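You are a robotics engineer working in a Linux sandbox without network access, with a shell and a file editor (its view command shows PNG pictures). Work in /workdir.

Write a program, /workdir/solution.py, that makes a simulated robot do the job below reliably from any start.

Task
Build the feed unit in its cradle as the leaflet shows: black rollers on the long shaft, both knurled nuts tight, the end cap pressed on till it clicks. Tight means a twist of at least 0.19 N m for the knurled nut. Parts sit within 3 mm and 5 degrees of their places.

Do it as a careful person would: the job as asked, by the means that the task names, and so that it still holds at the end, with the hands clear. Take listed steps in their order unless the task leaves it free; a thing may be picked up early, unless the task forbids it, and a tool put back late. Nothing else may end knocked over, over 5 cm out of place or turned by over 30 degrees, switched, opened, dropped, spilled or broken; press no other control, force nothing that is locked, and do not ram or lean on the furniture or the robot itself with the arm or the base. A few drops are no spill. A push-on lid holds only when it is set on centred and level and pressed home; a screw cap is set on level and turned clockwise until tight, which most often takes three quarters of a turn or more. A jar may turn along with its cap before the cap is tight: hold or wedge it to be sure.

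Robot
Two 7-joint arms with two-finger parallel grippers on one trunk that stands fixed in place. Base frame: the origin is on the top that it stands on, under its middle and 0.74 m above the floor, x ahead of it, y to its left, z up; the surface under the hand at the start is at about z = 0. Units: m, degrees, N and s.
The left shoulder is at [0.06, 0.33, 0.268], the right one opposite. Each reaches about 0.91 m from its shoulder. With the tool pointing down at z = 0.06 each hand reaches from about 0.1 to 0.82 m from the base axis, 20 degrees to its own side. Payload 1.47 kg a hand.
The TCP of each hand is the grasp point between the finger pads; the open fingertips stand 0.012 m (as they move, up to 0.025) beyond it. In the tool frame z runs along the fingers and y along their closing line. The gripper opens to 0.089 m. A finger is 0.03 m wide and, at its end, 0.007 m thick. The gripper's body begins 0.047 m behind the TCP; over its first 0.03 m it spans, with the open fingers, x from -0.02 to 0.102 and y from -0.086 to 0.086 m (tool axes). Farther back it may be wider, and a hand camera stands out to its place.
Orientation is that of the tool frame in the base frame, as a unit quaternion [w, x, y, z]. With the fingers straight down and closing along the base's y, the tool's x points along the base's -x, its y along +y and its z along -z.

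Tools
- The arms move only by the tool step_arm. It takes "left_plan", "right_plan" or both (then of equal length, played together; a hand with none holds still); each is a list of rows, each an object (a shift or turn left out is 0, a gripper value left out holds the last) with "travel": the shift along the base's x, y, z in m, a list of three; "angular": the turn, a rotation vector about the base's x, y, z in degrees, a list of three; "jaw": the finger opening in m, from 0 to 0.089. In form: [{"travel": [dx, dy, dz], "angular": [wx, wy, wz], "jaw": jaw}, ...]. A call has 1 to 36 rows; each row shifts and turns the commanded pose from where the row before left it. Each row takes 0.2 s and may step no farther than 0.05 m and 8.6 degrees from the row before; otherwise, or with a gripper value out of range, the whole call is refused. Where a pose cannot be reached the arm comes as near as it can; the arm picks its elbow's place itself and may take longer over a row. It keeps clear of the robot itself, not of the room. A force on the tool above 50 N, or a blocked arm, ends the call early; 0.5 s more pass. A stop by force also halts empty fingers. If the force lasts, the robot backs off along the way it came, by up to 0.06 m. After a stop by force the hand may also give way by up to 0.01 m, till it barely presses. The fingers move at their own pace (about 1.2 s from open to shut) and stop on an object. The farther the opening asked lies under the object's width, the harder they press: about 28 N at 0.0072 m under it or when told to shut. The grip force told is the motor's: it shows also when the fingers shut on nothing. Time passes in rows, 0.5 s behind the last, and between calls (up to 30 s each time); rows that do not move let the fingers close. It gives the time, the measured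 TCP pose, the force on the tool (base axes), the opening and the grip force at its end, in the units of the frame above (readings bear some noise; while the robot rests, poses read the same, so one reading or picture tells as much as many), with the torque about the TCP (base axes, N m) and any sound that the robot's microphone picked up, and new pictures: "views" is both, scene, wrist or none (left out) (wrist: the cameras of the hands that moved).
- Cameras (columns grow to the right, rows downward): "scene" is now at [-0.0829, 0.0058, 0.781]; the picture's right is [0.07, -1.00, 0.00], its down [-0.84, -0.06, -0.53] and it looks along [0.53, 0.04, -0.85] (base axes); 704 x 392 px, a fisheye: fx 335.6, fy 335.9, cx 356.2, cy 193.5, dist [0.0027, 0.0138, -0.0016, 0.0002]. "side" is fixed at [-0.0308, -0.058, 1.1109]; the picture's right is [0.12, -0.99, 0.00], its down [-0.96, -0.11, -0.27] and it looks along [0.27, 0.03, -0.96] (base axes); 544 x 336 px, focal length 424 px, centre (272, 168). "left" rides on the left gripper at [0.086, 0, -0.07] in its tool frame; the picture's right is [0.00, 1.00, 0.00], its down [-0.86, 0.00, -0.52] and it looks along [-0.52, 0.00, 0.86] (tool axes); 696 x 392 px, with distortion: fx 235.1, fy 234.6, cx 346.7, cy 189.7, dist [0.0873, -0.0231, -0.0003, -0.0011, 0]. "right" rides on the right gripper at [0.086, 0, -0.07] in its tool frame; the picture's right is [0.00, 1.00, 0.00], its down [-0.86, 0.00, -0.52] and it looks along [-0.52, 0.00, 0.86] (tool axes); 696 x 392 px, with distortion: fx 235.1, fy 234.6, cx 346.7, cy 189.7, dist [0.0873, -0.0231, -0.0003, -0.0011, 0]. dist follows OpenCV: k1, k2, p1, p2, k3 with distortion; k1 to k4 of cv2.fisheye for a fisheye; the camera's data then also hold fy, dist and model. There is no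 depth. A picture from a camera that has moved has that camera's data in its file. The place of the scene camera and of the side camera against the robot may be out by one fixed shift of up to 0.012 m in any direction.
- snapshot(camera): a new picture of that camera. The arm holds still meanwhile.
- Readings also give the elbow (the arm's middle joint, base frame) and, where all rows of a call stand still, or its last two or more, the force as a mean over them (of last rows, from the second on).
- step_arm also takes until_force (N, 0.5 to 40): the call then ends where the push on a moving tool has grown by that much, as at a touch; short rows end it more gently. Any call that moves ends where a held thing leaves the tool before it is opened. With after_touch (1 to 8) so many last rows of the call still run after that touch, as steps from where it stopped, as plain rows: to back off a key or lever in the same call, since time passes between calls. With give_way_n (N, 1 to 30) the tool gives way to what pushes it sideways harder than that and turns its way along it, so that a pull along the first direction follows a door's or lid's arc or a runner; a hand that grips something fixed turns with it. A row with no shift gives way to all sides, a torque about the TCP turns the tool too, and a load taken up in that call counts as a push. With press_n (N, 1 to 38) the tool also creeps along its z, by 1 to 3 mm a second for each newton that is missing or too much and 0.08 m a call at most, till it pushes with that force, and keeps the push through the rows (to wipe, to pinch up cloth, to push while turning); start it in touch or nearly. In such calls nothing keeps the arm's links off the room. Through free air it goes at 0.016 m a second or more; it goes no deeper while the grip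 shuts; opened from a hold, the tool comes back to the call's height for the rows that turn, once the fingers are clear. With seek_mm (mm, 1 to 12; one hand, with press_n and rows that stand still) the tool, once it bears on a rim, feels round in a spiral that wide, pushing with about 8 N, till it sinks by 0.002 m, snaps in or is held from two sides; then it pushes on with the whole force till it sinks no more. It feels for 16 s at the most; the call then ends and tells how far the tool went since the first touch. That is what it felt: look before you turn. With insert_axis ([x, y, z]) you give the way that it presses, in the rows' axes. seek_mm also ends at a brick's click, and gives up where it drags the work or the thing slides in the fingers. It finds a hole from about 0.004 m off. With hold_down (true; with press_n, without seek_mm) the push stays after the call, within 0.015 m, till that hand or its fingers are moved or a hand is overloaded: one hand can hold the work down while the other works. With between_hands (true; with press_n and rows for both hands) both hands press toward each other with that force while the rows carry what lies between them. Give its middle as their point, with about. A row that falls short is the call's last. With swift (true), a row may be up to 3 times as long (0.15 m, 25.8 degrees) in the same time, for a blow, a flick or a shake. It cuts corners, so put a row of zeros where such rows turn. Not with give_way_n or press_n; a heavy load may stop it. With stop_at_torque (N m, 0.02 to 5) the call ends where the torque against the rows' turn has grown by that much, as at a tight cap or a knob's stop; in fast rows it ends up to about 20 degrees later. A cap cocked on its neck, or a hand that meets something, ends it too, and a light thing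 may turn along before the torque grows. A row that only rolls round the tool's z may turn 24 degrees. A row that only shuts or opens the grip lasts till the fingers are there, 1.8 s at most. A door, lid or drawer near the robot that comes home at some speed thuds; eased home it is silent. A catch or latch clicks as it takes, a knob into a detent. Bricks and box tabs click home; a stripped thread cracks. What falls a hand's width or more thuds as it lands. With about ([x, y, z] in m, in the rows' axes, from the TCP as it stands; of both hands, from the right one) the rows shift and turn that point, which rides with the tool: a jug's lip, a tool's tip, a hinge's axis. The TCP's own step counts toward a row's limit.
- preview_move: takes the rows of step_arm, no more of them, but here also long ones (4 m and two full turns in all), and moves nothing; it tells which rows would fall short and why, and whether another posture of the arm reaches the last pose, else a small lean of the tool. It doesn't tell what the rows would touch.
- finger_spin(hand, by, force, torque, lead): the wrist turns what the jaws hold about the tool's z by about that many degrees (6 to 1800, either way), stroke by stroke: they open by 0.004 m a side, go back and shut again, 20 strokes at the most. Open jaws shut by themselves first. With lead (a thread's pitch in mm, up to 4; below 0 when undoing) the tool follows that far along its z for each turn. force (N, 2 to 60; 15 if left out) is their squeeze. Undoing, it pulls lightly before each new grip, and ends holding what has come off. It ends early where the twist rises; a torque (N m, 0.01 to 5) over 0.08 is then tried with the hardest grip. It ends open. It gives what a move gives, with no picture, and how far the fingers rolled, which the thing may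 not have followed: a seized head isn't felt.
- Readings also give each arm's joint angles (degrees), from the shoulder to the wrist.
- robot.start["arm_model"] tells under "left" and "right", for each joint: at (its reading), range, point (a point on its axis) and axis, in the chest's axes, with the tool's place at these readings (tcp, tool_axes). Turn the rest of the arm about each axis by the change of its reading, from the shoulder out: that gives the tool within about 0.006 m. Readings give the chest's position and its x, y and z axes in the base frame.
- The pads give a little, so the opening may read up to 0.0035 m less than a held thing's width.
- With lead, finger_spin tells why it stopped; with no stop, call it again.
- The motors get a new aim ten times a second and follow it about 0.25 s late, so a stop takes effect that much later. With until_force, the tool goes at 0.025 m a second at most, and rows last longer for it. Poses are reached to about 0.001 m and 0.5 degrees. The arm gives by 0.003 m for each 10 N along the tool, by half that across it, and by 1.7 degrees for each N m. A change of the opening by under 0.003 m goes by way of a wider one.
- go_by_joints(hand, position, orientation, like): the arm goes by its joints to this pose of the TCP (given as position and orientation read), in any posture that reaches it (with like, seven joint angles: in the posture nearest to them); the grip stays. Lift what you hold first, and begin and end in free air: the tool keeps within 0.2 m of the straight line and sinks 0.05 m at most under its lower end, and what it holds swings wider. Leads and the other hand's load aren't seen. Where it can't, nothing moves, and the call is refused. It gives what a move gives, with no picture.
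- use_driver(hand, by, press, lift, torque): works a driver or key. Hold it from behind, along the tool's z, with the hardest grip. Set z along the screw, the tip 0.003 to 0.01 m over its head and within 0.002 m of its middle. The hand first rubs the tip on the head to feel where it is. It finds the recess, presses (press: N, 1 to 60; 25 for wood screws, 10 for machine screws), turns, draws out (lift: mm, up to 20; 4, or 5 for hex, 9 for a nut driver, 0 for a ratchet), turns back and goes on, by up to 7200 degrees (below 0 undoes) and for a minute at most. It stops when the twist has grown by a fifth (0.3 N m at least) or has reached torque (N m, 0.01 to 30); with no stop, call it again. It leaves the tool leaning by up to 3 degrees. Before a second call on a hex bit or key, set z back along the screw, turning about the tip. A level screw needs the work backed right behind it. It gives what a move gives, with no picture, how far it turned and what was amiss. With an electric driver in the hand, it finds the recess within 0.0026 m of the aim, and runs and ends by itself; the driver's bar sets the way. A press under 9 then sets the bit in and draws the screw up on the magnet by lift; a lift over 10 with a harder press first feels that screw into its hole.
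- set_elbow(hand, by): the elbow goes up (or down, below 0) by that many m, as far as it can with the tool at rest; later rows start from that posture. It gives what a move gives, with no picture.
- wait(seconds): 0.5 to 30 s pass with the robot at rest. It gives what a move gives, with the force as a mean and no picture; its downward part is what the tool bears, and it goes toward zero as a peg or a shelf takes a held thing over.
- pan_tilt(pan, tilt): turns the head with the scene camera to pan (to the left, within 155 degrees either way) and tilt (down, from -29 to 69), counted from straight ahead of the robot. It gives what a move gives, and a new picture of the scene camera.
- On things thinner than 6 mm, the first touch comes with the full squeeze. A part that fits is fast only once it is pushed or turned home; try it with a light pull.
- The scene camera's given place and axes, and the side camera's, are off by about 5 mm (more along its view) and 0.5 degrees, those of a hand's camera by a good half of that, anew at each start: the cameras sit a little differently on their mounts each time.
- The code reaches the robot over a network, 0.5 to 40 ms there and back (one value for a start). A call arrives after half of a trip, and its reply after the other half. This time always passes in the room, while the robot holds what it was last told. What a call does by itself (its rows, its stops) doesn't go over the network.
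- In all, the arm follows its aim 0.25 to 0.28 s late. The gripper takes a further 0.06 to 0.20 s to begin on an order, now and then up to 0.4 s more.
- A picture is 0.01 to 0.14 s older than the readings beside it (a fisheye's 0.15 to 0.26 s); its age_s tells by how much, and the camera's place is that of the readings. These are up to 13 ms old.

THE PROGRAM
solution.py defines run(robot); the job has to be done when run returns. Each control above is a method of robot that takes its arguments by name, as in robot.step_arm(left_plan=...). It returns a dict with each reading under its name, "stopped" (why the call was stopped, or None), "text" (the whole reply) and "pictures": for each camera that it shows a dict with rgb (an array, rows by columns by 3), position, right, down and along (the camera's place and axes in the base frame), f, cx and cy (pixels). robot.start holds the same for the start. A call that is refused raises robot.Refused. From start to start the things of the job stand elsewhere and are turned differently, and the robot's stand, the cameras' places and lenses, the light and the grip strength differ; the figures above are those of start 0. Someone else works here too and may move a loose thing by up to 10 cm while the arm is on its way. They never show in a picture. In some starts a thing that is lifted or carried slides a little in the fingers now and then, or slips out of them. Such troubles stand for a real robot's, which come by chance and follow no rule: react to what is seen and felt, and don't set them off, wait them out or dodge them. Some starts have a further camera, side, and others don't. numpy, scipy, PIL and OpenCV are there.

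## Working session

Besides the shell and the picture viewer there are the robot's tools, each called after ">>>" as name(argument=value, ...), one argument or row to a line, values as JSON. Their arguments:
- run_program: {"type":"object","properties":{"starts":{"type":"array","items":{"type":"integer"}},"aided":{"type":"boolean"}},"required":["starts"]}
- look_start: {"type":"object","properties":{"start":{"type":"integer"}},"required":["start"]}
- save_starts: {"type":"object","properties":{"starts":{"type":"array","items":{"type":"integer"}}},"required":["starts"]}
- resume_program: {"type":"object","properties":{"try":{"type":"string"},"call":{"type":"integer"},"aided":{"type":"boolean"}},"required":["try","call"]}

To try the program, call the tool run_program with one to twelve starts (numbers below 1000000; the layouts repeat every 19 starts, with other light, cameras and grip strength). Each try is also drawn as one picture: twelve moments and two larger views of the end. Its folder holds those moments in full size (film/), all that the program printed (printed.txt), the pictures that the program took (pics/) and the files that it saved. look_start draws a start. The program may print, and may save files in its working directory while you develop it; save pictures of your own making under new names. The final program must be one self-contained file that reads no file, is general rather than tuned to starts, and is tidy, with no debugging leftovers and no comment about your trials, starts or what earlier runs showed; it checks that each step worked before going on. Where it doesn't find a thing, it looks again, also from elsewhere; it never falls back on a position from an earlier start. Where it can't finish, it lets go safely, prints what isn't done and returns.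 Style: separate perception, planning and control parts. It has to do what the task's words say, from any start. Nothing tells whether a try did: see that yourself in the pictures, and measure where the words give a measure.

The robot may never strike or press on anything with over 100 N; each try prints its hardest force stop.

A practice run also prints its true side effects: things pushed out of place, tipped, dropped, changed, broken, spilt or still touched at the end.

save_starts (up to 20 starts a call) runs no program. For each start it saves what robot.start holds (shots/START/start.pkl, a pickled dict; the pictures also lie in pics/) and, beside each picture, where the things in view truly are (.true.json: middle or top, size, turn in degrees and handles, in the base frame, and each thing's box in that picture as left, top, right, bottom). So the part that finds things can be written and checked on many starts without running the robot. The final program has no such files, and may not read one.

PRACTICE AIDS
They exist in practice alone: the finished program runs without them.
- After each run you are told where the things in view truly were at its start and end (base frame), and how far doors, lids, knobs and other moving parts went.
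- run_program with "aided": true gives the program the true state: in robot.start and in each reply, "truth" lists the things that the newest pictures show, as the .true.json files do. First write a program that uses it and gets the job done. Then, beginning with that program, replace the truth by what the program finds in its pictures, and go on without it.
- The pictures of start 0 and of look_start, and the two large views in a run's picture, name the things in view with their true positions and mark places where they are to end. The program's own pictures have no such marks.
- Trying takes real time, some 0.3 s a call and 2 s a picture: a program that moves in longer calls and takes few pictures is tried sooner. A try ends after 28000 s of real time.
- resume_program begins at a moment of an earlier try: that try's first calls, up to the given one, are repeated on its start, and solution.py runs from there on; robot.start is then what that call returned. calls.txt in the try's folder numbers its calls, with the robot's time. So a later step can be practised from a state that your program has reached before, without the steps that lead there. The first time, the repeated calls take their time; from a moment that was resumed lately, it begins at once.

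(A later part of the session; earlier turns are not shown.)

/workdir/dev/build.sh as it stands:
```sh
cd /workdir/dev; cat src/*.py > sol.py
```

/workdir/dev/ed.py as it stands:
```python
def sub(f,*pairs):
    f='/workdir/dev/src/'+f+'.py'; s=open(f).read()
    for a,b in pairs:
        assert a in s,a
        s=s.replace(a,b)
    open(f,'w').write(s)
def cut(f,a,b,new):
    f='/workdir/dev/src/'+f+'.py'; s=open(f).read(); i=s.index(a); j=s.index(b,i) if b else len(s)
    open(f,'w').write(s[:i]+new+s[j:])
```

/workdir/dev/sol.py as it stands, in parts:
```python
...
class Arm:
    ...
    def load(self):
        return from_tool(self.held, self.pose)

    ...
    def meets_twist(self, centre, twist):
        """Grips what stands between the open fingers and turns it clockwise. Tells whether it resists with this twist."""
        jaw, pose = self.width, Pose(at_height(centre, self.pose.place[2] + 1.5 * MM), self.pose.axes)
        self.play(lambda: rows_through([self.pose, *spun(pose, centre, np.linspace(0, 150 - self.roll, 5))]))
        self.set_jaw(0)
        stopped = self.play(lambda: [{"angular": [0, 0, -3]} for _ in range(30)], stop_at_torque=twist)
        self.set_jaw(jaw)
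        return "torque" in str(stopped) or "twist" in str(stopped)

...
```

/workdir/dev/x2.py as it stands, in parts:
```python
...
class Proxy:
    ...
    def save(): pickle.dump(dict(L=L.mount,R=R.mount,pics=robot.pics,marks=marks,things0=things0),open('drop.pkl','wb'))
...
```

View /workdir/pics/m.png

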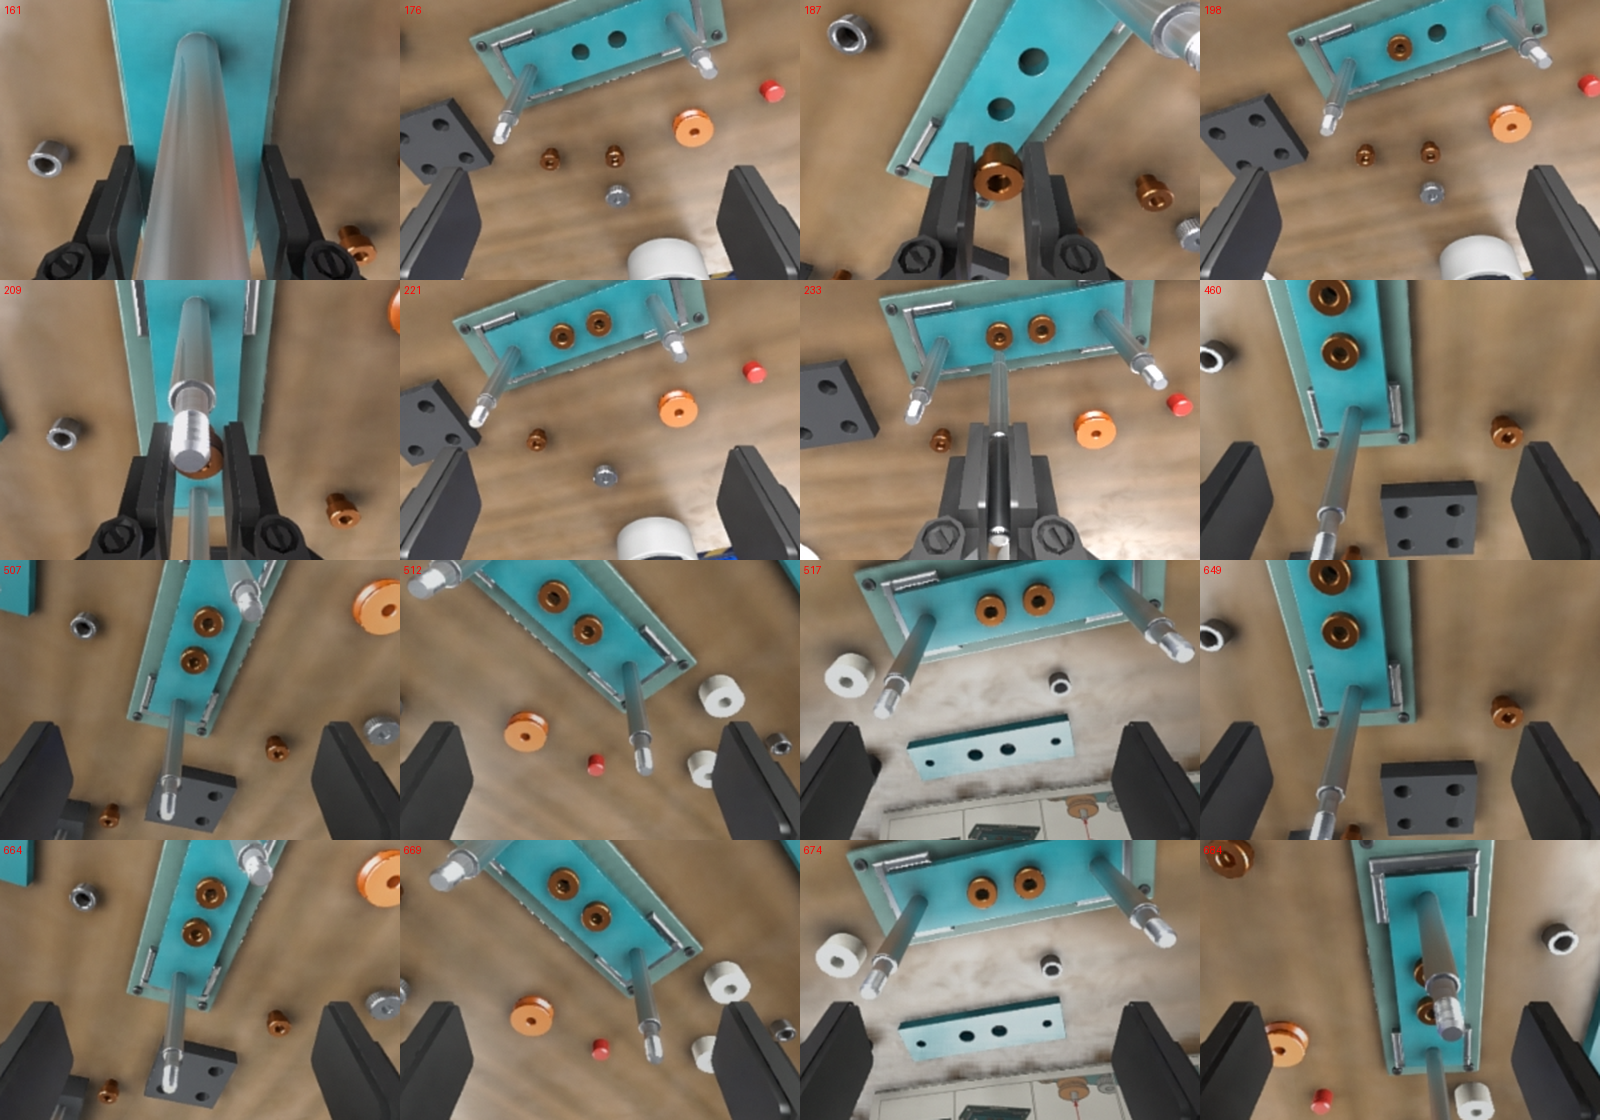

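```bash
cd /workdir; python - <<'E'
import json,glob,re,numpy as np
from PIL import Image, ImageDraw
d='runs/032_start122'
calls=[l.split() for l in open(d+'/calls.txt')]
idx=[i for i,c in enumerate(calls) if c[-1]=='snapshot']
pics=sorted((p for p in glob.glob(d+'/pics/*.json') if not p.split('/')[-1].startswith('000') and 'true' not in p),key=lambda p:int(p.split('/')[-1].split('_')[0]))
sel=[]
for i,p in zip(idx,pics):
    c=calls[i]
    j=json.load(open(p)); R=np.array([j['right'],j['down'],j['along']]).T@np.array([[0,1,0],[-.86,0,-.52],[-.52,0,.86]])
    tcp=np.array(j['position'])-R@[.086,0,-.07]
    if 222<int(c[0])<960 and all(x[-1]=='step_arm' for x in calls[i+1:i+3]): sel.append((c[0],c[1],p,tcp,R[:,2]))
for s in sel: print(s[0],s[1],s[2].split('/')[-1],s[3].round(3),s[4].round(2))
sel=sel[:12]
im=Image.new('RGB',(1600,840))
for i,s in enumerate(sel):
    a=Image.open(s[2].replace('.json','.png')).crop((147,60,547,340)); ImageDraw.Draw(a).text((4,4),s[0],fill='red'); im.paste(a,(400*(i%4),280*(i//4)))
im.save('pics/m.png')
E
```

```text
226 323.2 259_left.json [0.391 0.273 0.168] [ 0.   -0.   -1.01]
289 412.7 326_left.json [0.392 0.275 0.185] [ 0.01 -0.   -1.  ]
345 487.1 385_left.json [0.392 0.274 0.167] [ 0.  0. -1.]
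400 562.1 443_left.json [0.392 0.275 0.168] [ 0. -0. -1.]
575 864.3 625_left.json [0.393 0.273 0.168] [-0.   -0.   -1.01]
748 1175.4 803_left.json [0.392 0.273 0.168] [ 0.01  0.01 -1.  ]
756 1186.6 812_left.json [ 0.322 -0.01   0.17 ] [-0.01  0.01 -1.  ]
904 1425.0 963_left.json [ 0.372 -0.001  0.066] [-0.15 -0.08 -0.99]
912 1435.7 971_left.json [0.322 0.009 0.164] [ 0.   -1.   -0.04]
934 1472.9 994_left.json [0.392 0.226 0.143] [-0.   -0.   -1.01]
943 1484.4 1003_left.json [ 0.323 -0.039  0.177] [ 0.01 -0.   -1.  ]
```

View /workdir/pics/m.png

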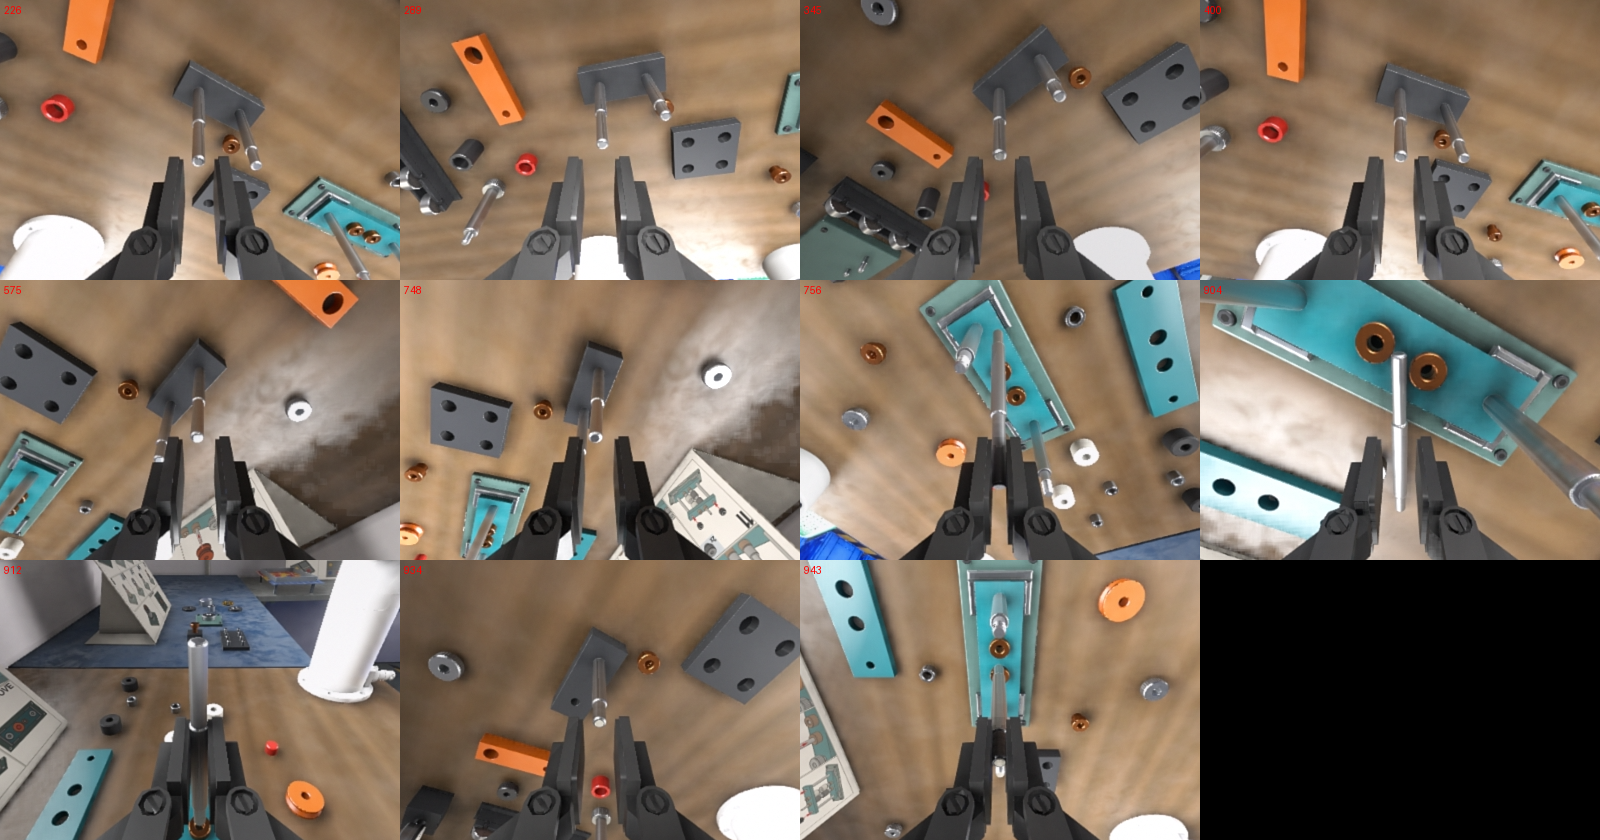

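```bash
cd /workdir/dev; python - <<'E'
from ed import *
sub('d_act',('''        return "torque" in str(stopped) or "twist" in str(stopped)''','''        return "torque" in str(stopped)'''))
E
sh build.sh; cp sol.py ../solution.py; cp sol.py sol_035.py; cd ..; diff dev/sol_032.py solution.py; python -c "import solution"; awk 'length>130' solution.py | wc -l
```

```text
79c79
< NUT_PITCH_MM, NUT_TORQUE = 1.25, 0.28
---
> NUT_PITCH_MM, NUT_TORQUE, LEAST_NUT_TORQUE = 1.25, 0.28, 0.21
1584a1585,1593
>     def meets_twist(self, centre, twist):
>         """Grips what stands between the open fingers and turns it clockwise. Tells whether it resists with this twist."""
>         jaw, pose = self.width, Pose(at_height(centre, self.pose.place[2] + 1.5 * MM), self.pose.axes)
>         self.play(lambda: rows_through([self.pose, *spun(pose, centre, np.linspace(0, 150 - self.roll, 5))]))
>         self.set_jaw(0)
>         stopped = self.play(lambda: [{"angular": [0, 0, -3]} for _ in range(30)], stop_at_torque=twist)
>         self.set_jaw(jaw)
>         return "torque" in str(stopped)
> 
2003c2012,2015
<         """Starts the thread with the wrist, before the fingers first open, and then spins the nut down tight."""
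---
>         """Starts the thread with the wrist, before the fingers first open, and then spins the nut down tight.
> 
>         Weak fingers slip before the full torque is reached; the wrist then tries the least one that counts as tight.
>         """
2008c2020
<         for squeeze in (15, 15, 15, 22, 22, 28, 28, 28):
---
>         for count, squeeze in enumerate((15, 15, 15, 22, 22, 28, 28, 28)):
2010,2011c2022,2025
<             tight = "twist" in str(arm.reply["stopped"])
<             if tight or arm.width < arm.held_width:
---
>             gone = arm.width < arm.held_width
>             tight = ("twist" in str(arm.reply["stopped"])
>                      or count > 1 and not gone and arm.meets_twist(self.bench.in_place(step).place, LEAST_NUT_TORQUE))
>             if tight or gone:
0
```

>>> run_program(
  starts=[123,124,125,126,127,128,130,131,132,136],
)

```text
start 123: the program ran to its end; ended at 1480 s after 803 calls; force stops 0; side effects: none; picture: runs/035_start123/film.png
truly, at the start (base frame, m): lower frame middle [0.443, -0.09, 0.054], turned -112.0 degrees; top plate middle [0.437, -0.286, 0.005], turned 6.0 degrees; flanged bush middle [0.192, 0.012, 0.009], turned 9.0 degrees; flanged bush middle [0.22, 0.149, 0.009], turned -107.0 degrees; flanged bush middle [0.194, -0.1, 0.009], turned 52.0 degrees; flanged bush middle [0.502, 0.113, 0.009], turned -99.0 degrees; long drive shaft middle [0.392, 0.074, 0.068], turned -90.0 degrees; short idler shaft middle [0.392, 0.026, 0.056], turned -90.0 degrees; spacer sleeve middle [0.368, -0.365, 0.006], turned 151.0 degrees; rubber roller middle [0.185, -0.243, 0.01], turned -25.0 degrees; spacer sleeve middle [0.377, -0.526, 0.006], turned -136.0 degrees; rubber roller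 middle [0.441, -0.387, 0.01], turned 153.0 degrees; spacer sleeve middle [0.303, -0.403, 0.006], turned -117.0 degrees; nylon roller middle [0.4, -0.213, 0.01], turned -50.0 degrees; nylon roller middle [0.258, -0.426, 0.01], turned 78.0 degrees; belt pulley middle [0.154, -0.546, 0.007], turned 113.0 degrees
truly, at the end (base frame, m): lower frame middle [0.322, -0.225, 0.062], turned -90.0 degrees; top plate middle [0.322, -0.225, 0.1], turned 89.0 degrees; flanged bush middle [0.322, -0.241, 0.019], turned -45.0 degrees; flanged bush middle [0.322, -0.209, 0.104], turned -165.0 degrees; flanged bush middle [0.322, -0.24, 0.104], turned 13.0 degrees; flanged bush middle [0.322, -0.209, 0.019], turned -119.0 degrees; long drive shaft middle [0.322, -0.209, 0.073], turned -122.0 degrees; short idler shaft middle [0.322, -0.241, 0.061], turned -121.0 degrees; spacer sleeve middle [0.322, -0.209, 0.034], turned -171.0 degrees; rubber roller middle [0.322, -0.209, 0.05], turned -36.0 degrees; spacer sleeve middle [0.322, -0.241, 0.034], turned -84.0 degrees; rubber roller middle [0.322, -0.209, 0.082], turned -177.0 degrees; spacer sleeve middle [0.322, -0.209, 0.066], turned -82.0 degrees; nylon roller middle [0.322, -0.24, 0.082], turned -121.0 degrees; spacer sleeve middle [0.322, -0.24, 0.066], turned -174.0 degrees; nylon roller middle [0.322, -0.24, 0.05], turned 118.0 degrees
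At the lower frame: the white roller is no longer where it was
Fitted: lower frame
Fitted: flanged bush
Fitted: flanged bush
Fitted: long shaft
Fitted: short shaft
Fitted: spacer sleeve
Fitted: spacer sleeve
Fitted: black roller
Fitted: white roller
Fitted: spacer sleeve
Fitted: spacer sleeve
Fitted: black roller
Fitted: white roller
Fitted: top plate
Fitted: flanged bush
Fitted: flanged bush
Fitted: knurled nut
Fitted: knurled nut
Fitted: belt pulley
Fitted: end cap
The feed unit is built.

start 124: the program ran to its end; ended at 1513 s after 840 calls; force stops 0; side effects: none; picture: runs/035_start124/film.png
truly, at the start (base frame, m): lower frame middle [0.439, 0.146, 0.054], turned -22.0 degrees; top plate middle [0.477, -0.132, 0.005], turned -100.0 degrees; flanged bush middle [0.192, 0.214, 0.009], turned -113.0 degrees; flanged bush middle [0.329, 0.324, 0.009], turned -173.0 degrees; flanged bush middle [0.089, 0.072, 0.009], turned -28.0 degrees; flanged bush middle [0.383, 0.019, 0.009], turned -132.0 degrees; long drive shaft middle [0.392, 0.274, 0.068], turned -90.0 degrees; short idler shaft middle [0.392, 0.226, 0.056], turned -90.0 degrees; spacer sleeve middle [0.244, -0.057, 0.006], turned 106.0 degrees; rubber roller middle [0.404, -0.08, 0.01], turned 154.0 degrees; spacer sleeve middle [0.117, 0.025, 0.006], turned -91.0 degrees; rubber roller middle [0.251, -0.154, 0.01], turned -52.0 degrees; spacer sleeve middle [0.491, -0.318, 0.006], turned -34.0 degrees; nylon roller middle [0.365, -0.24, 0.01], turned 5.0 degrees; spacer sleeve middle [0.452, -0.289, 0.006], turned 58.0 degrees; nylon roller middle [0.357, -0.349, 0.01], turned 159.0 degrees
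truly, at the end (base frame, m): lower frame middle [0.322, -0.025, 0.062], turned -90.0 degrees; top plate middle [0.322, -0.025, 0.1], turned -91.0 degrees; flanged bush middle [0.322, -0.01, 0.019], turned -124.0 degrees; flanged bush middle [0.322, -0.041, 0.019], turned 106.0 degrees; flanged bush middle [0.322, -0.009, 0.104], turned 3.0 degrees; flanged bush middle [0.321, -0.04, 0.104], turned -73.0 degrees; long drive shaft middle [0.322, -0.01, 0.073], turned -130.0 degrees; short idler shaft middle [0.322, -0.04, 0.061], turned -129.0 degrees; spacer sleeve middle [0.322, -0.04, 0.066], turned 66.0 degrees; rubber roller middle [0.322, -0.009, 0.082], turned -166.0 degrees; spacer sleeve middle [0.322, -0.009, 0.066], turned -128.0 degrees; rubber roller middle [0.321, -0.009, 0.05], turned -40.0 degrees; spacer sleeve middle [0.322, -0.01, 0.034], turned 11.0 degrees; nylon roller middle [0.322, -0.04, 0.05], turned 26.0 degrees; spacer sleeve middle [0.322, -0.04, 0.034], turned 86.0 degrees; nylon roller middle [0.322, -0.04, 0.082], turned -151.0 degrees
Fitted: lower frame
Fitted: flanged bush
Fitted: flanged bush
Fitted: long shaft
Fitted: short shaft
Fitted: spacer sleeve
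Fitted: spacer sleeve
Fitted: black roller
Fitted: white roller
Fitted: spacer sleeve
Fitted: spacer sleeve
Fitted: black roller
Fitted: white roller
Fitted: top plate
Fitted: flanged bush
Fitted: flanged bush
Fitted: knurled nut
Fitted: knurled nut
Fitted: belt pulley
Fitted: end cap
The feed unit is built.

start 125: the program ran to its end; ended at 1645 s after 874 calls; force stops 0; side effects: none; picture: runs/035_start125/film.png
truly, at the start (base frame, m): lower frame middle [0.456, 0.225, 0.054], turned -101.0 degrees; top plate middle [0.455, -0.048, 0.005], turned 96.0 degrees; flanged bush middle [0.21, 0.201, 0.009], turned -5.0 degrees; flanged bush middle [0.397, 0.115, 0.009], turned -32.0 degrees; flanged bush middle [0.183, -0.005, 0.009], turned -165.0 degrees; flanged bush middle [0.303, 0.27, 0.009], turned -92.0 degrees; long drive shaft middle [0.392, 0.274, 0.068], turned -90.0 degrees; short idler shaft middle [0.392, 0.226, 0.056], turned -90.0 degrees; rubber roller middle [0.294, -0.275, 0.01], turned 179.0 degrees; spacer sleeve middle [0.346, 0.123, 0.006], turned 57.0 degrees; rubber roller middle [0.193, -0.133, 0.01], turned -5.0 degrees; spacer sleeve middle [0.243, -0.201, 0.006], turned -125.0 degrees; nylon roller middle [0.355, -0.162, 0.01], turned -55.0 degrees; spacer sleeve middle [0.268, 0.011, 0.006], turned 149.0 degrees; nylon roller middle [0.248, -0.087, 0.01], turned 12.0 degrees; belt pulley middle [0.39, -0.354, 0.007], turned -44.0 degrees
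truly, at the end (base frame, m): lower frame middle [0.322, -0.025, 0.062], turned -90.0 degrees; top plate middle [0.322, -0.025, 0.1], turned 90.0 degrees; flanged bush middle [0.322, -0.009, 0.019], turned -23.0 degrees; flanged bush middle [0.322, -0.009, 0.104], turned -53.0 degrees; flanged bush middle [0.322, -0.04, 0.104], turned -174.0 degrees; flanged bush middle [0.322, -0.04, 0.019], turned -133.0 degrees; long drive shaft middle [0.322, -0.009, 0.073], turned -129.0 degrees; short idler shaft middle [0.322, -0.04, 0.061], turned -130.0 degrees; rubber roller middle [0.322, -0.009, 0.082], turned -172.0 degrees; spacer sleeve middle [0.322, -0.04, 0.066], turned 11.0 degrees; rubber roller middle [0.322, -0.009, 0.05], turned 8.0 degrees; spacer sleeve middle [0.322, -0.009, 0.034], turned -113.0 degrees; nylon roller middle [0.322, -0.04, 0.05], turned -59.0 degrees; nylon roller middle [0.322, -0.04, 0.082], turned 72.0 degrees; belt pulley middle [0.322, -0.009, 0.12], turned 21.0 degrees; knurled nut middle [0.322, -0.085, 0.112], turned -113.0 degrees
At the lower frame: the knurled nut is no longer where it was
Fitted: lower frame
Fitted: flanged bush
Fitted: flanged bush
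Fitted: long shaft
Fitted: short shaft
Fitted: spacer sleeve
Fitted: spacer sleeve
Fitted: black roller
Fitted: white roller
Fitted: spacer sleeve
Fitted: spacer sleeve
Fitted: black roller
Fitted: white roller
Fitted: top plate
Fitted: flanged bush
Fitted: flanged bush
Fitted: knurled nut
Fitted: knurled nut
At the belt pulley: the belt pulley slipped out of the fingers
Fitted: belt pulley
Fitted: end cap
The feed unit is built.

start 126: the program ran to its end; ended at 1522 s after 852 calls; force stops 0; side effects: none; picture: runs/035_start126/film.png
truly, at the start (base frame, m): lower frame middle [0.425, 0.155, 0.054], turned -76.0 degrees; top plate middle [0.421, -0.072, 0.005], turned 95.0 degrees; flanged bush middle [0.158, 0.084, 0.009], turned 120.0 degrees; flanged bush middle [0.187, -0.044, 0.009], turned -179.0 degrees; flanged bush middle [0.299, 0.264, 0.009], turned -104.0 degrees; flanged bush middle [0.141, -0.04, 0.009], turned -6.0 degrees; long drive shaft middle [0.342, 0.224, 0.068], turned -90.0 degrees; short idler shaft middle [0.342, 0.176, 0.056], turned -90.0 degrees; spacer sleeve middle [0.372, -0.196, 0.006], turned 129.0 degrees; rubber roller middle [0.335, -0.255, 0.01], turned -39.0 degrees; spacer sleeve middle [0.319, -0.385, 0.006], turned -87.0 degrees; rubber roller middle [0.335, -0.013, 0.01], turned 137.0 degrees; spacer sleeve middle [0.073, -0.089, 0.006], turned 1.0 degrees; nylon roller middle [0.335, 0.047, 0.01], turned 61.0 degrees; spacer sleeve middle [0.45, -0.215, 0.006], turned -70.0 degrees; nylon roller middle [0.191, -0.199, 0.01], turned -28.0 degrees
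truly, at the end (base frame, m): lower frame middle [0.272, -0.075, 0.062], turned -90.0 degrees; top plate middle [0.272, -0.075, 0.1], turned 90.0 degrees; flanged bush middle [0.272, -0.09, 0.104], turned 50.0 degrees; flanged bush middle [0.271, -0.06, 0.019], turned 79.0 degrees; flanged bush middle [0.272, -0.06, 0.104], turned -130.0 degrees; flanged bush middle [0.272, -0.091, 0.019], turned -38.0 degrees; long drive shaft middle [0.271, -0.06, 0.073], turned -101.0 degrees; short idler shaft middle [0.272, -0.091, 0.061], turned -100.0 degrees; spacer sleeve middle [0.272, -0.09, 0.034], turned 159.0 degrees; rubber roller middle [0.271, -0.06, 0.05], turned -32.0 degrees; spacer sleeve middle [0.271, -0.06, 0.034], turned -22.0 degrees; rubber roller middle [0.271, -0.06, 0.082], turned 77.0 degrees; spacer sleeve middle [0.271, -0.06, 0.066], turned 93.0 degrees; nylon roller middle [0.272, -0.09, 0.082], turned 78.0 degrees; spacer sleeve middle [0.272, -0.09, 0.066], turned -50.0 degrees; nylon roller middle [0.272, -0.09, 0.05], turned 9.0 degrees
At the lower frame: the spacer sleeve slipped out of the fingers
Fitted: lower frame
Fitted: flanged bush
Fitted: flanged bush
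Fitted: long shaft
Fitted: short shaft
Fitted: spacer sleeve
Fitted: spacer sleeve
Fitted: black roller
Fitted: white roller
Fitted: spacer sleeve
Fitted: spacer sleeve
Fitted: black roller
Fitted: white roller
Fitted: top plate
Fitted: flanged bush
Fitted: flanged bush
Fitted: knurled nut
Fitted: knurled nut
Fitted: belt pulley
Fitted: end cap
The feed unit is built.

start 127: the program ran to its end; ended at 1883 s after 1000 calls; force stops 0; side effects: none; picture: runs/035_start127/film.png
truly, at the start (base frame, m): lower frame middle [0.462, 0.078, 0.054], turned -78.0 degrees; top plate middle [0.46, -0.114, 0.005], turned 71.0 degrees; flanged bush middle [0.43, 0.318, 0.009], turned 4.0 degrees; flanged bush middle [0.075, 0.158, 0.009], turned 8.0 degrees; flanged bush middle [0.23, -0.135, 0.009], turned 157.0 degrees; flanged bush middle [0.371, 0.065, 0.009], turned 157.0 degrees; long drive shaft middle [0.392, 0.274, 0.068], turned -90.0 degrees; short idler shaft middle [0.392, 0.226, 0.056], turned -90.0 degrees; spacer sleeve middle [0.164, 0.025, 0.006], turned 178.0 degrees; rubber roller middle [0.422, -0.306, 0.01], turned -136.0 degrees; spacer sleeve middle [0.126, -0.171, 0.006], turned 123.0 degrees; rubber roller middle [0.236, -0.261, 0.01], turned 147.0 degrees; spacer sleeve middle [0.172, -0.011, 0.006], turned -164.0 degrees; nylon roller middle [0.236, -0.033, 0.01], turned -64.0 degrees; spacer sleeve middle [0.179, -0.172, 0.006], turned 140.0 degrees; nylon roller middle [0.413, -0.241, 0.01], turned 57.0 degrees
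truly, at the end (base frame, m): lower frame middle [0.322, -0.025, 0.062], turned -90.0 degrees; top plate middle [0.322, -0.025, 0.1], turned 90.0 degrees; flanged bush middle [0.322, -0.009, 0.104], turned -84.0 degrees; flanged bush middle [0.322, -0.04, 0.019], turned 8.0 degrees; flanged bush middle [0.321, -0.009, 0.019], turned 160.0 degrees; flanged bush middle [0.322, -0.04, 0.104], turned 179.0 degrees; long drive shaft middle [0.322, -0.009, 0.073], turned -132.0 degrees; short idler shaft middle [0.322, -0.04, 0.061], turned -129.0 degrees; spacer sleeve middle [0.322, -0.009, 0.066], turned -174.0 degrees; rubber roller middle [0.322, -0.009, 0.082], turned -86.0 degrees; spacer sleeve middle [0.322, -0.04, 0.034], turned 78.0 degrees; rubber roller middle [0.322, -0.009, 0.05], turned 153.0 degrees; spacer sleeve middle [0.322, -0.04, 0.066], turned -155.0 degrees; nylon roller middle [0.322, -0.04, 0.05], turned -43.0 degrees; spacer sleeve middle [0.321, -0.009, 0.034], turned 162.0 degrees; nylon roller middle [0.322, -0.04, 0.082], turned 97.0 degrees
At the lower frame: the flanged bush slipped out of the fingers
At the lower frame: the left hand did not get to [0.118 0.145 0.15 ] (out of reach)
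At the lower frame: the left hand did not get to [0.123 0.148 0.15 ] (out of reach)
At the lower frame: the left hand did not get to [0.123 0.148 0.15 ] (out of reach)
Fitted: lower frame
Fitted: flanged bush
Fitted: flanged bush
Fitted: long shaft
Fitted: short shaft
Fitted: spacer sleeve
Fitted: spacer sleeve
Fitted: black roller
Fitted: white roller
Fitted: spacer sleeve
Fitted: spacer sleeve
Fitted: black roller
Fitted: white roller
Fitted: top plate
Fitted: flanged bush
Fitted: flanged bush
Fitted: knurled nut
Fitted: knurled nut
Fitted: belt pulley
Fitted: end cap
The feed unit is built.

start 128: the program ran to its end; ended at 1529 s after 855 calls; force stops 0; side effects: none; picture: runs/035_start128/film.png
truly, at the start (base frame, m): lower frame middle [0.475, 0.194, 0.054], turned 101.0 degrees; top plate middle [0.374, -0.153, 0.005], turned 31.0 degrees; flanged bush middle [0.109, 0.172, 0.009], turned 153.0 degrees; flanged bush middle [0.342, 0.103, 0.009], turned -83.0 degrees; flanged bush middle [0.218, -0.026, 0.009], turned -80.0 degrees; flanged bush middle [0.537, 0.255, 0.009], turned -85.0 degrees; long drive shaft middle [0.392, 0.274, 0.068], turned -90.0 degrees; short idler shaft middle [0.392, 0.226, 0.056], turned -90.0 degrees; spacer sleeve middle [0.497, -0.249, 0.006], turned 139.0 degrees; rubber roller middle [0.167, -0.214, 0.01], turned -176.0 degrees; spacer sleeve middle [0.477, -0.189, 0.006], turned -128.0 degrees; rubber roller middle [0.165, 0.006, 0.01], turned -129.0 degrees; spacer sleeve middle [0.256, -0.241, 0.006], turned 22.0 degrees; nylon roller middle [0.386, -0.249, 0.01], turned 94.0 degrees; spacer sleeve middle [0.575, -0.317, 0.006], turned 26.0 degrees; nylon roller middle [0.462, 0.05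, 0.01], turned -23.0 degrees
truly, at the end (base frame, m): lower frame middle [0.322, -0.025, 0.062], turned 90.0 degrees; top plate middle [0.322, -0.025, 0.1], turned 90.0 degrees; flanged bush middle [0.322, -0.009, 0.019], turned 165.0 degrees; flanged bush middle [0.321, -0.01, 0.104], turned -105.0 degrees; flanged bush middle [0.322, -0.04, 0.019], turned -74.0 degrees; flanged bush middle [0.322, -0.04, 0.104], turned -156.0 degrees; long drive shaft middle [0.321, -0.009, 0.073], turned -130.0 degrees; short idler shaft middle [0.322, -0.04, 0.061], turned -130.0 degrees; spacer sleeve middle [0.321, -0.009, 0.066], turned -179.0 degrees; rubber roller middle [0.321, -0.009, 0.082], turned -162.0 degrees; spacer sleeve middle [0.322, -0.04, 0.034], turned -92.0 degrees; rubber roller middle [0.322, -0.009, 0.05], turned -146.0 degrees; spacer sleeve middle [0.321, -0.009, 0.034], turned 54.0 degrees; nylon roller middle [0.322, -0.04, 0.082], turned 123.0 degrees; spacer sleeve middle [0.322, -0.04, 0.066], turned 33.0 degrees; nylon roller middle [0.322, -0.04, 0.05], turned -10.0 degrees
At the lower frame: the black roller is no longer where it was
Fitted: lower frame
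Fitted: flanged bush
Fitted: flanged bush
Fitted: long shaft
Fitted: short shaft
Fitted: spacer sleeve
Fitted: spacer sleeve
Fitted: black roller
Fitted: white roller
Fitted: spacer sleeve
Fitted: spacer sleeve
Fitted: black roller
Fitted: white roller
Fitted: top plate
Fitted: flanged bush
Fitted: flanged bush
Fitted: knurled nut
Fitted: knurled nut
Fitted: belt pulley
Fitted: end cap
The feed unit is built.

start 130: the program ran to its end; ended at 1395 s after 729 calls; force stops 0; side effects: none; picture: runs/035_start130/film.png
truly, at the start (base frame, m): lower frame middle [0.395, -0.029, 0.054], turned -98.0 degrees; top plate middle [0.47, -0.095, 0.005], turned -95.0 degrees; flanged bush middle [0.293, 0.249, 0.009], turned 30.0 degrees; flanged bush middle [0.215, 0.081, 0.009], turned 69.0 degrees; flanged bush middle [0.238, -0.016, 0.009], turned -153.0 degrees; flanged bush middle [0.513, 0.239, 0.009], turned -48.0 degrees; long drive shaft middle [0.392, 0.274, 0.068], turned -90.0 degrees; short idler shaft middle [0.392, 0.226, 0.056], turned -90.0 degrees; spacer sleeve middle [0.197, 0.029, 0.006], turned -107.0 degrees; rubber roller middle [0.453, -0.211, 0.01], turned 56.0 degrees; spacer sleeve middle [0.387, -0.37, 0.006], turned 103.0 degrees; rubber roller middle [0.374, -0.316, 0.01], turned 173.0 degrees; spacer sleeve middle [0.332, -0.289, 0.006], turned -87.0 degrees; nylon roller middle [0.186, -0.057, 0.01], turned 53.0 degrees; spacer sleeve middle [0.19, -0.165, 0.006], turned 172.0 degrees; nylon roller middle [0.355, -0.178, 0.01], turned -136.0 degrees
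truly, at the end (base frame, m): lower frame middle [0.322, -0.025, 0.062], turned -90.0 degrees; top plate middle [0.322, -0.024, 0.1], turned -91.0 degrees; flanged bush middle [0.322, -0.041, 0.019], turned 14.0 degrees; flanged bush middle [0.322, -0.04, 0.104], turned 78.0 degrees; flanged bush middle [0.322, -0.009, 0.019], turned -165.0 degrees; flanged bush middle [0.322, -0.009, 0.104], turned -88.0 degrees; long drive shaft middle [0.322, -0.009, 0.073], turned -134.0 degrees; short idler shaft middle [0.322, -0.041, 0.061], turned -130.0 degrees; spacer sleeve middle [0.322, -0.009, 0.034], turned -105.0 degrees; rubber roller middle [0.322, -0.009, 0.082], turned 116.0 degrees; spacer sleeve middle [0.322, -0.009, 0.066], turned 161.0 degrees; rubber roller middle [0.322, -0.009, 0.05], turned -123.0 degrees; spacer sleeve middle [0.322, -0.04, 0.066], turned -9.0 degrees; nylon roller middle [0.322, -0.04, 0.082], turned 74.0 degrees; spacer sleeve middle [0.322, -0.041, 0.034], turned -136.0 degrees; nylon roller middle [0.322, -0.04, 0.05], turned -117.0 degrees
Fitted: lower frame
Fitted: flanged bush
Fitted: flanged bush
Fitted: long shaft
Fitted: short shaft
Fitted: spacer sleeve
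Fitted: spacer sleeve
Fitted: black roller
Fitted: white roller
Fitted: spacer sleeve
Fitted: spacer sleeve
At the black roller: the black roller slipped out of the fingers
Fitted: black roller
Fitted: white roller
Fitted: top plate
Fitted: flanged bush
Fitted: flanged bush
Fitted: knurled nut
Fitted: knurled nut
Fitted: belt pulley
Fitted: end cap
The feed unit is built.

start 131: the program ran to its end; ended at 1583 s after 825 calls; force stops 0; side effects: none; picture: runs/035_start131/film.png
truly, at the start (base frame, m): lower frame middle [0.472, 0.07, 0.054], turned -91.0 degrees; top plate middle [0.451, -0.112, 0.005], turned -92.0 degrees; flanged bush middle [0.378, 0.14, 0.009], turned -79.0 degrees; flanged bush middle [0.158, -0.047, 0.009], turned 95.0 degrees; flanged bush middle [0.405, 0.094, 0.009], turned 90.0 degrees; flanged bush middle [0.341, -0.205, 0.009], turned -132.0 degrees; long drive shaft middle [0.392, 0.274, 0.068], turned -90.0 degrees; short idler shaft middle [0.392, 0.226, 0.056], turned -90.0 degrees; spacer sleeve middle [0.233, -0.02, 0.006], turned 46.0 degrees; rubber roller middle [0.317, -0.26, 0.01], turned -174.0 degrees; spacer sleeve middle [0.269, -0.315, 0.006], turned 81.0 degrees; rubber roller middle [0.204, -0.247, 0.01], turned 102.0 degrees; spacer sleeve middle [0.194, -0.164, 0.006], turned 102.0 degrees; nylon roller middle [0.255, -0.165, 0.01], turned -132.0 degrees; spacer sleeve middle [0.476, -0.236, 0.006], turned -96.0 degrees; nylon roller middle [0.216, -0.09, 0.01], turned 86.0 degrees
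truly, at the end (base frame, m): lower frame middle [0.322, -0.025, 0.062], turned -90.0 degrees; top plate middle [0.322, -0.025, 0.1], turned -90.0 degrees; flanged bush middle [0.322, -0.04, 0.019], turned -88.0 degrees; flanged bush middle [0.322, -0.009, 0.104], turned 74.0 degrees; flanged bush middle [0.322, -0.01, 0.019], turned 89.0 degrees; flanged bush middle [0.322, -0.04, 0.104], turned -113.0 degrees; long drive shaft middle [0.322, -0.01, 0.073], turned -129.0 degrees; short idler shaft middle [0.322, -0.04, 0.061], turned 149.0 degrees; spacer sleeve middle [0.322, -0.01, 0.034], turned 32.0 degrees; rubber roller middle [0.322, -0.009, 0.082], turned -143.0 degrees; spacer sleeve middle [0.322, -0.041, 0.066], turned 134.0 degrees; rubber roller middle [0.322, -0.01, 0.05], turned 126.0 degrees; spacer sleeve middle [0.322, -0.01, 0.066], turned 113.0 degrees; nylon roller middle [0.322, -0.041, 0.05], turned -121.0 degrees; spacer sleeve middle [0.322, -0.04, 0.034], turned -58.0 degrees; nylon roller middle [0.322, -0.04, 0.082], turned 78.0 degrees
Fitted: lower frame
Fitted: flanged bush
Fitted: flanged bush
Fitted: long shaft
At the short shaft: the short shaft slipped out of the fingers
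Fitted: short shaft
Fitted: spacer sleeve
At the spacer sleeve: the spacer sleeve is no longer where it was
Fitted: spacer sleeve
Fitted: black roller
Fitted: white roller
Fitted: spacer sleeve
Fitted: spacer sleeve
Fitted: black roller
Fitted: white roller
Fitted: top plate
Fitted: flanged bush
Fitted: flanged bush
Fitted: knurled nut
Fitted: knurled nut
Fitted: belt pulley
Fitted: end cap
The feed unit is built.

start 132: the program ran to its end; ended at 1736 s after 964 calls; force stops 0; side effects: none; picture: runs/035_start132/film.png
truly, at the start (base frame, m): lower frame middle [0.475, -0.009, 0.054], turned -94.0 degrees; top plate middle [0.468, -0.231, 0.005], turned -80.0 degrees; flanged bush middle [0.231, -0.186, 0.009], turned -81.0 degrees; flanged bush middle [0.418, -0.056, 0.009], turned -127.0 degrees; flanged bush middle [0.148, -0.13, 0.009], turned -23.0 degrees; flanged bush middle [0.362, 0.011, 0.009], turned 56.0 degrees; long drive shaft middle [0.392, 0.174, 0.068], turned -90.0 degrees; short idler shaft middle [0.392, 0.126, 0.056], turned -90.0 degrees; spacer sleeve middle [0.252, -0.316, 0.006], turned 152.0 degrees; rubber roller middle [0.266, -0.416, 0.01], turned -99.0 degrees; spacer sleeve middle [0.363, -0.473, 0.006], turned -68.0 degrees; rubber roller middle [0.389, -0.228, 0.01], turned -62.0 degrees; spacer sleeve middle [0.231, -0.266, 0.006], turned -81.0 degrees; nylon roller middle [0.13, -0.408, 0.01], turned 10.0 degrees; spacer sleeve middle [0.296, -0.464, 0.006], turned 91.0 degrees; nylon roller middle [0.552, -0.42, 0.01], turned -95.0 degrees
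truly, at the end (base frame, m): lower frame middle [0.322, -0.125, 0.062], turned -90.0 degrees; top plate middle [0.322, -0.125, 0.1], turned -90.0 degrees; flanged bush middle [0.322, -0.14, 0.019], turned -75.0 degrees; flanged bush middle [0.322, -0.11, 0.019], turned -137.0 degrees; flanged bush middle [0.321, -0.109, 0.104], turned -4.0 degrees; flanged bush middle [0.322, -0.14, 0.104], turned 45.0 degrees; long drive shaft middle [0.321, -0.11, 0.073], turned -121.0 degrees; short idler shaft middle [0.322, -0.14, 0.061], turned -121.0 degrees; spacer sleeve middle [0.321, -0.11, 0.066], turned 118.0 degrees; rubber roller middle [0.321, -0.11, 0.05], turned -44.0 degrees; spacer sleeve middle [0.322, -0.14, 0.034], turned -8.0 degrees; rubber roller middle [0.321, -0.11, 0.082], turned 16.0 degrees; spacer sleeve middle [0.322, -0.14, 0.066], turned -148.0 degrees; nylon roller middle [0.322, -0.14, 0.05], turned 101.0 degrees; spacer sleeve middle [0.321, -0.11, 0.034], turned 176.0 degrees; nylon roller middle [0.322, -0.14, 0.082], turned -55.0 degrees
Fitted: lower frame
At the flanged bush: the flanged bush slipped out of the fingers
Fitted: flanged bush
Fitted: flanged bush
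Fitted: long shaft
Fitted: short shaft
Fitted: spacer sleeve
Fitted: spacer sleeve
Fitted: black roller
Fitted: white roller
Fitted: spacer sleeve
Fitted: spacer sleeve
Fitted: black roller
Fitted: white roller
At the top plate: the top plate slipped out of the fingers
Fitted: top plate
Fitted: flanged bush
Fitted: flanged bush
Fitted: knurled nut
Fitted: knurled nut
Fitted: belt pulley
Fitted: end cap
The feed unit is built.

start 136: the program ran to its end; ended at 1442 s after 793 calls; force stops 0; side effects: none; picture: runs/035_start136/film.png
truly, at the start (base frame, m): lower frame middle [0.193, -0.342, 0.054], turned -78.0 degrees; top plate middle [0.399, -0.496, 0.005], turned 173.0 degrees; flanged bush middle [0.435, -0.327, 0.009], turned -124.0 degrees; flanged bush middle [0.305, -0.04, 0.009], turned -13.0 degrees; flanged bush middle [0.447, -0.232, 0.009], turned -114.0 degrees; flanged bush middle [0.443, -0.171, 0.009], turned 63.0 degrees; long drive shaft middle [0.392, -0.026, 0.068], turned -90.0 degrees; short idler shaft middle [0.392, -0.074, 0.056], turned -90.0 degrees; spacer sleeve middle [0.252, -0.581, 0.006], turned 40.0 degrees; rubber roller middle [0.162, -0.508, 0.01], turned -157.0 degrees; spacer sleeve middle [0.257, -0.249, 0.006], turned -99.0 degrees; rubber roller middle [0.27, -0.528, 0.01], turned 110.0 degrees; spacer sleeve middle [0.135, -0.615, 0.006], turned -127.0 degrees; nylon roller middle [0.466, -0.599, 0.01], turned -3.0 degrees; spacer sleeve middle [0.473, -0.423, 0.006], turned -145.0 degrees; nylon roller middle [0.407, -0.417, 0.01], turned 105.0 degrees
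truly, at the end (base frame, m): lower frame middle [0.322, -0.325, 0.062], turned 90.0 degrees; top plate middle [0.322, -0.325, 0.1], turned -91.0 degrees; flanged bush middle [0.322, -0.34, 0.104], turned -124.0 degrees; flanged bush middle [0.323, -0.309, 0.104], turned -49.0 degrees; flanged bush middle [0.322, -0.309, 0.019], turned -124.0 degrees; flanged bush middle [0.322, -0.34, 0.019], turned 45.0 degrees; long drive shaft middle [0.322, -0.309, 0.073], turned -132.0 degrees; short idler shaft middle [0.322, -0.34, 0.061], turned -130.0 degrees; rubber roller middle [0.322, -0.309, 0.082], turned -87.0 degrees; rubber roller middle [0.322, -0.309, 0.05], turned 168.0 degrees; nylon roller middle [0.323, -0.34, 0.05], turned 32.0 degrees; nylon roller middle [0.322, -0.34, 0.082], turned 145.0 degrees; belt pulley middle [0.323, -0.309, 0.12], turned 93.0 degrees; knurled nut middle [0.322, -0.265, 0.112], turned 13.0 degrees; knurled nut middle [0.322, -0.385, 0.112], turned -15.0 degrees; wheel pedestal middle [0.274, 0.606, 0.017], turned -86.0 degrees
Fitted: lower frame
Fitted: flanged bush
Fitted: flanged bush
Fitted: long shaft
Fitted: short shaft
Fitted: spacer sleeve
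Fitted: spacer sleeve
Fitted: black roller
Fitted: white roller
At the spacer sleeve: the spacer sleeve is no longer where it was
Fitted: spacer sleeve
Fitted: spacer sleeve
Fitted: black roller
Fitted: white roller
Fitted: top plate
Fitted: flanged bush
Fitted: flanged bush
Fitted: knurled nut
Fitted: knurled nut
Fitted: belt pulley
Fitted: end cap
The feed unit is built.
```

```bash
cd /workdir; cmp solution.py dev/sol_035.py && echo same; for d in runs/035_start*; do echo -n "$d: "; awk '{ if ($4=="finger_spin") printf "%.0f ", $2-p; else if (l=="finger_spin") printf "(%.1f) | ", $2-p; p=$2; l=$4 } END {print ""}' $d/calls.txt; done; python - <<'E'
import glob,json,numpy as np
from PIL import Image, ImageDraw
ds=sorted(glob.glob('runs/035_start*'))
im=Image.new('RGB',(1600,1280))
for i,d in enumerate(ds):
    f=Image.open(d+'/film.png').convert('RGB').crop((0,620,640,980)); a=np.array(f).astype(int)
    m=(a[...,0]>235)&(a[...,1]<40)&(a[...,2]>235); ys,xs=np.nonzero(m); cx,cy=(np.median(xs),np.median(ys)) if len(xs) else (320,180)
    e=Image.open(sorted(glob.glob(d+'/film/*'))[-1]).convert('RGB'); k=e.size[0]/640; w=38*k
    c=e.crop((cx*k-w,(cy-2)*k-w,cx*k+w,(cy-2)*k+w)).resize((320,320),Image.LANCZOS); ImageDraw.Draw(c).text((4,4),d[-3:],fill='red'); im.paste(c,(320*(i%5),320*(i//5)))
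    p=sorted((p for p in glob.glob(d+'/pics/*.png')),key=lambda p:int(p.split('/')[-1].split('_')[0]))[-1]
    c=Image.open(p).crop((227,90,467,330)).resize((320,320),Image.LANCZOS); ImageDraw.Draw(c).text((4,4),d[-3:],fill='red'); im.paste(c,(320*(i%5),640+320*(i//5)))
im.save('pics/m.png')
im=Image.new('RGB',(1600,1120)); n=0
for d in ('runs/035_start131','runs/032_start112'):
  calls=[l.split() for l in open(d+'/calls.txt')]
  idx=[i for i,c in enumerate(calls) if c[-1]=='snapshot']
  pics=sorted((p for p in glob.glob(d+'/pics/*.json') if not p.split('/')[-1].startswith('000') and 'true' not in p),key=lambda p:int(p.split('/')[-1].split('_')[0]))
  on=0; k=0
  for i,p in zip(idx,pics):
    j=json.load(open(p)); R=np.array([j['right'],j['down'],j['along']]).T@np.array([[0,1,0],[-.86,0,-.52],[-.52,0,.86]])
    tcp=np.array(j['position'])-R@[.086,0,-.07]
    if np.hypot(tcp[0]-.392,tcp[1]-.226)<.005 and tcp[2]<.17: on=1
    if on and k<6 and (all(x[-1]=='step_arm' for x in calls[i+1:i+3]) or np.hypot(tcp[0]-.322,tcp[1]+.04)<.005):
        k+=1; print(d,calls[i][0],p.split('/')[-1],tcp.round(3),R[:,2].round(2))
        a=Image.open(p.replace('.json','.png')).crop((217,90,477,332)).resize((400,373),Image.LANCZOS); ImageDraw.Draw(a).text((4,4),d[-3:]+' '+calls[i][0],fill='red'); im.paste(a,(400*(n%4),373*(n//4))); n+=1
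im.save('pics/m2.png')
E
grep -n "^SHORT_SHAFT\|^LONG_SHAFT" solution.py
```

```text
same
runs/035_start123: 63 61 22 (0.7) | 61 61 42 (0.7) | 
runs/035_start124: 62 61 24 (0.8) | 63 62 22 (0.8) | 
runs/035_start125: 62 61 25 (0.7) | 63 61 85 (4.0) | 
runs/035_start126: 62 61 23 (0.7) | 63 61 23 (0.7) | 
runs/035_start127: 63 61 24 (0.7) | 72 63 21 (0.7) | 
runs/035_start128: 62 61 23 (0.7) | 63 60 35 (0.7) | 
runs/035_start130: 62 62 36 (0.7) | 63 61 43 (0.8) | 
runs/035_start131: 63 61 23 (0.7) | 63 62 23 (0.7) | 
runs/035_start132: 62 62 23 (0.8) | 63 59 44 (0.8) | 
runs/035_start136: 63 62 23 (0.7) | 63 62 23 (0.7) | 
runs/035_start131 263 299_left.json [0.392 0.225 0.143] [-0. -0. -1.]
runs/035_start131 332 373_right.json [0.383 0.093 0.048] [-0.  0. -1.]
runs/035_start131 360 403_right.json [0.38  0.127 0.047] [ 0.13  0.04 -1.  ]
runs/035_start131 366 410_right.json [ 0.339 -0.055  0.171] [-0.76  0.64 -0.15]
runs/035_start131 378 422_right.json [ 0.32  -0.041  0.189] [-0.  0. -1.]
runs/035_start131 384 428_right.json [ 0.232 -0.021  0.048] [ 0. -0. -1.]
runs/032_start112 271 308_left.json [0.391 0.225 0.144] [ 0. -0. -1.]
runs/032_start112 277 314_left.json [ 0.322 -0.041  0.177] [ 0.   -0.01 -1.01]
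runs/032_start112 290 328_left.json [ 0.322 -0.04   0.19 ] [-0. -0. -1.]
runs/032_start112 295 333_left.json [ 0.232 -0.02   0.049] [ 0.   -0.   -1.01]
runs/032_start112 303 342_left.json [ 0.322 -0.01   0.194] [ 0.    0.   -1.01]
runs/032_start112 322 362_left.json [ 0.381 -0.165  0.048] [ 0.  0. -1.]
65:LONG_SHAFT = Round("long shaft", [(4, 0, 17), (5, 17, 83), (4, 83, 126.5)])
66:SHORT_SHAFT = Round("short shaft", [(4, 0, 17), (5, 17, 83), (4, 83, 102)])
```

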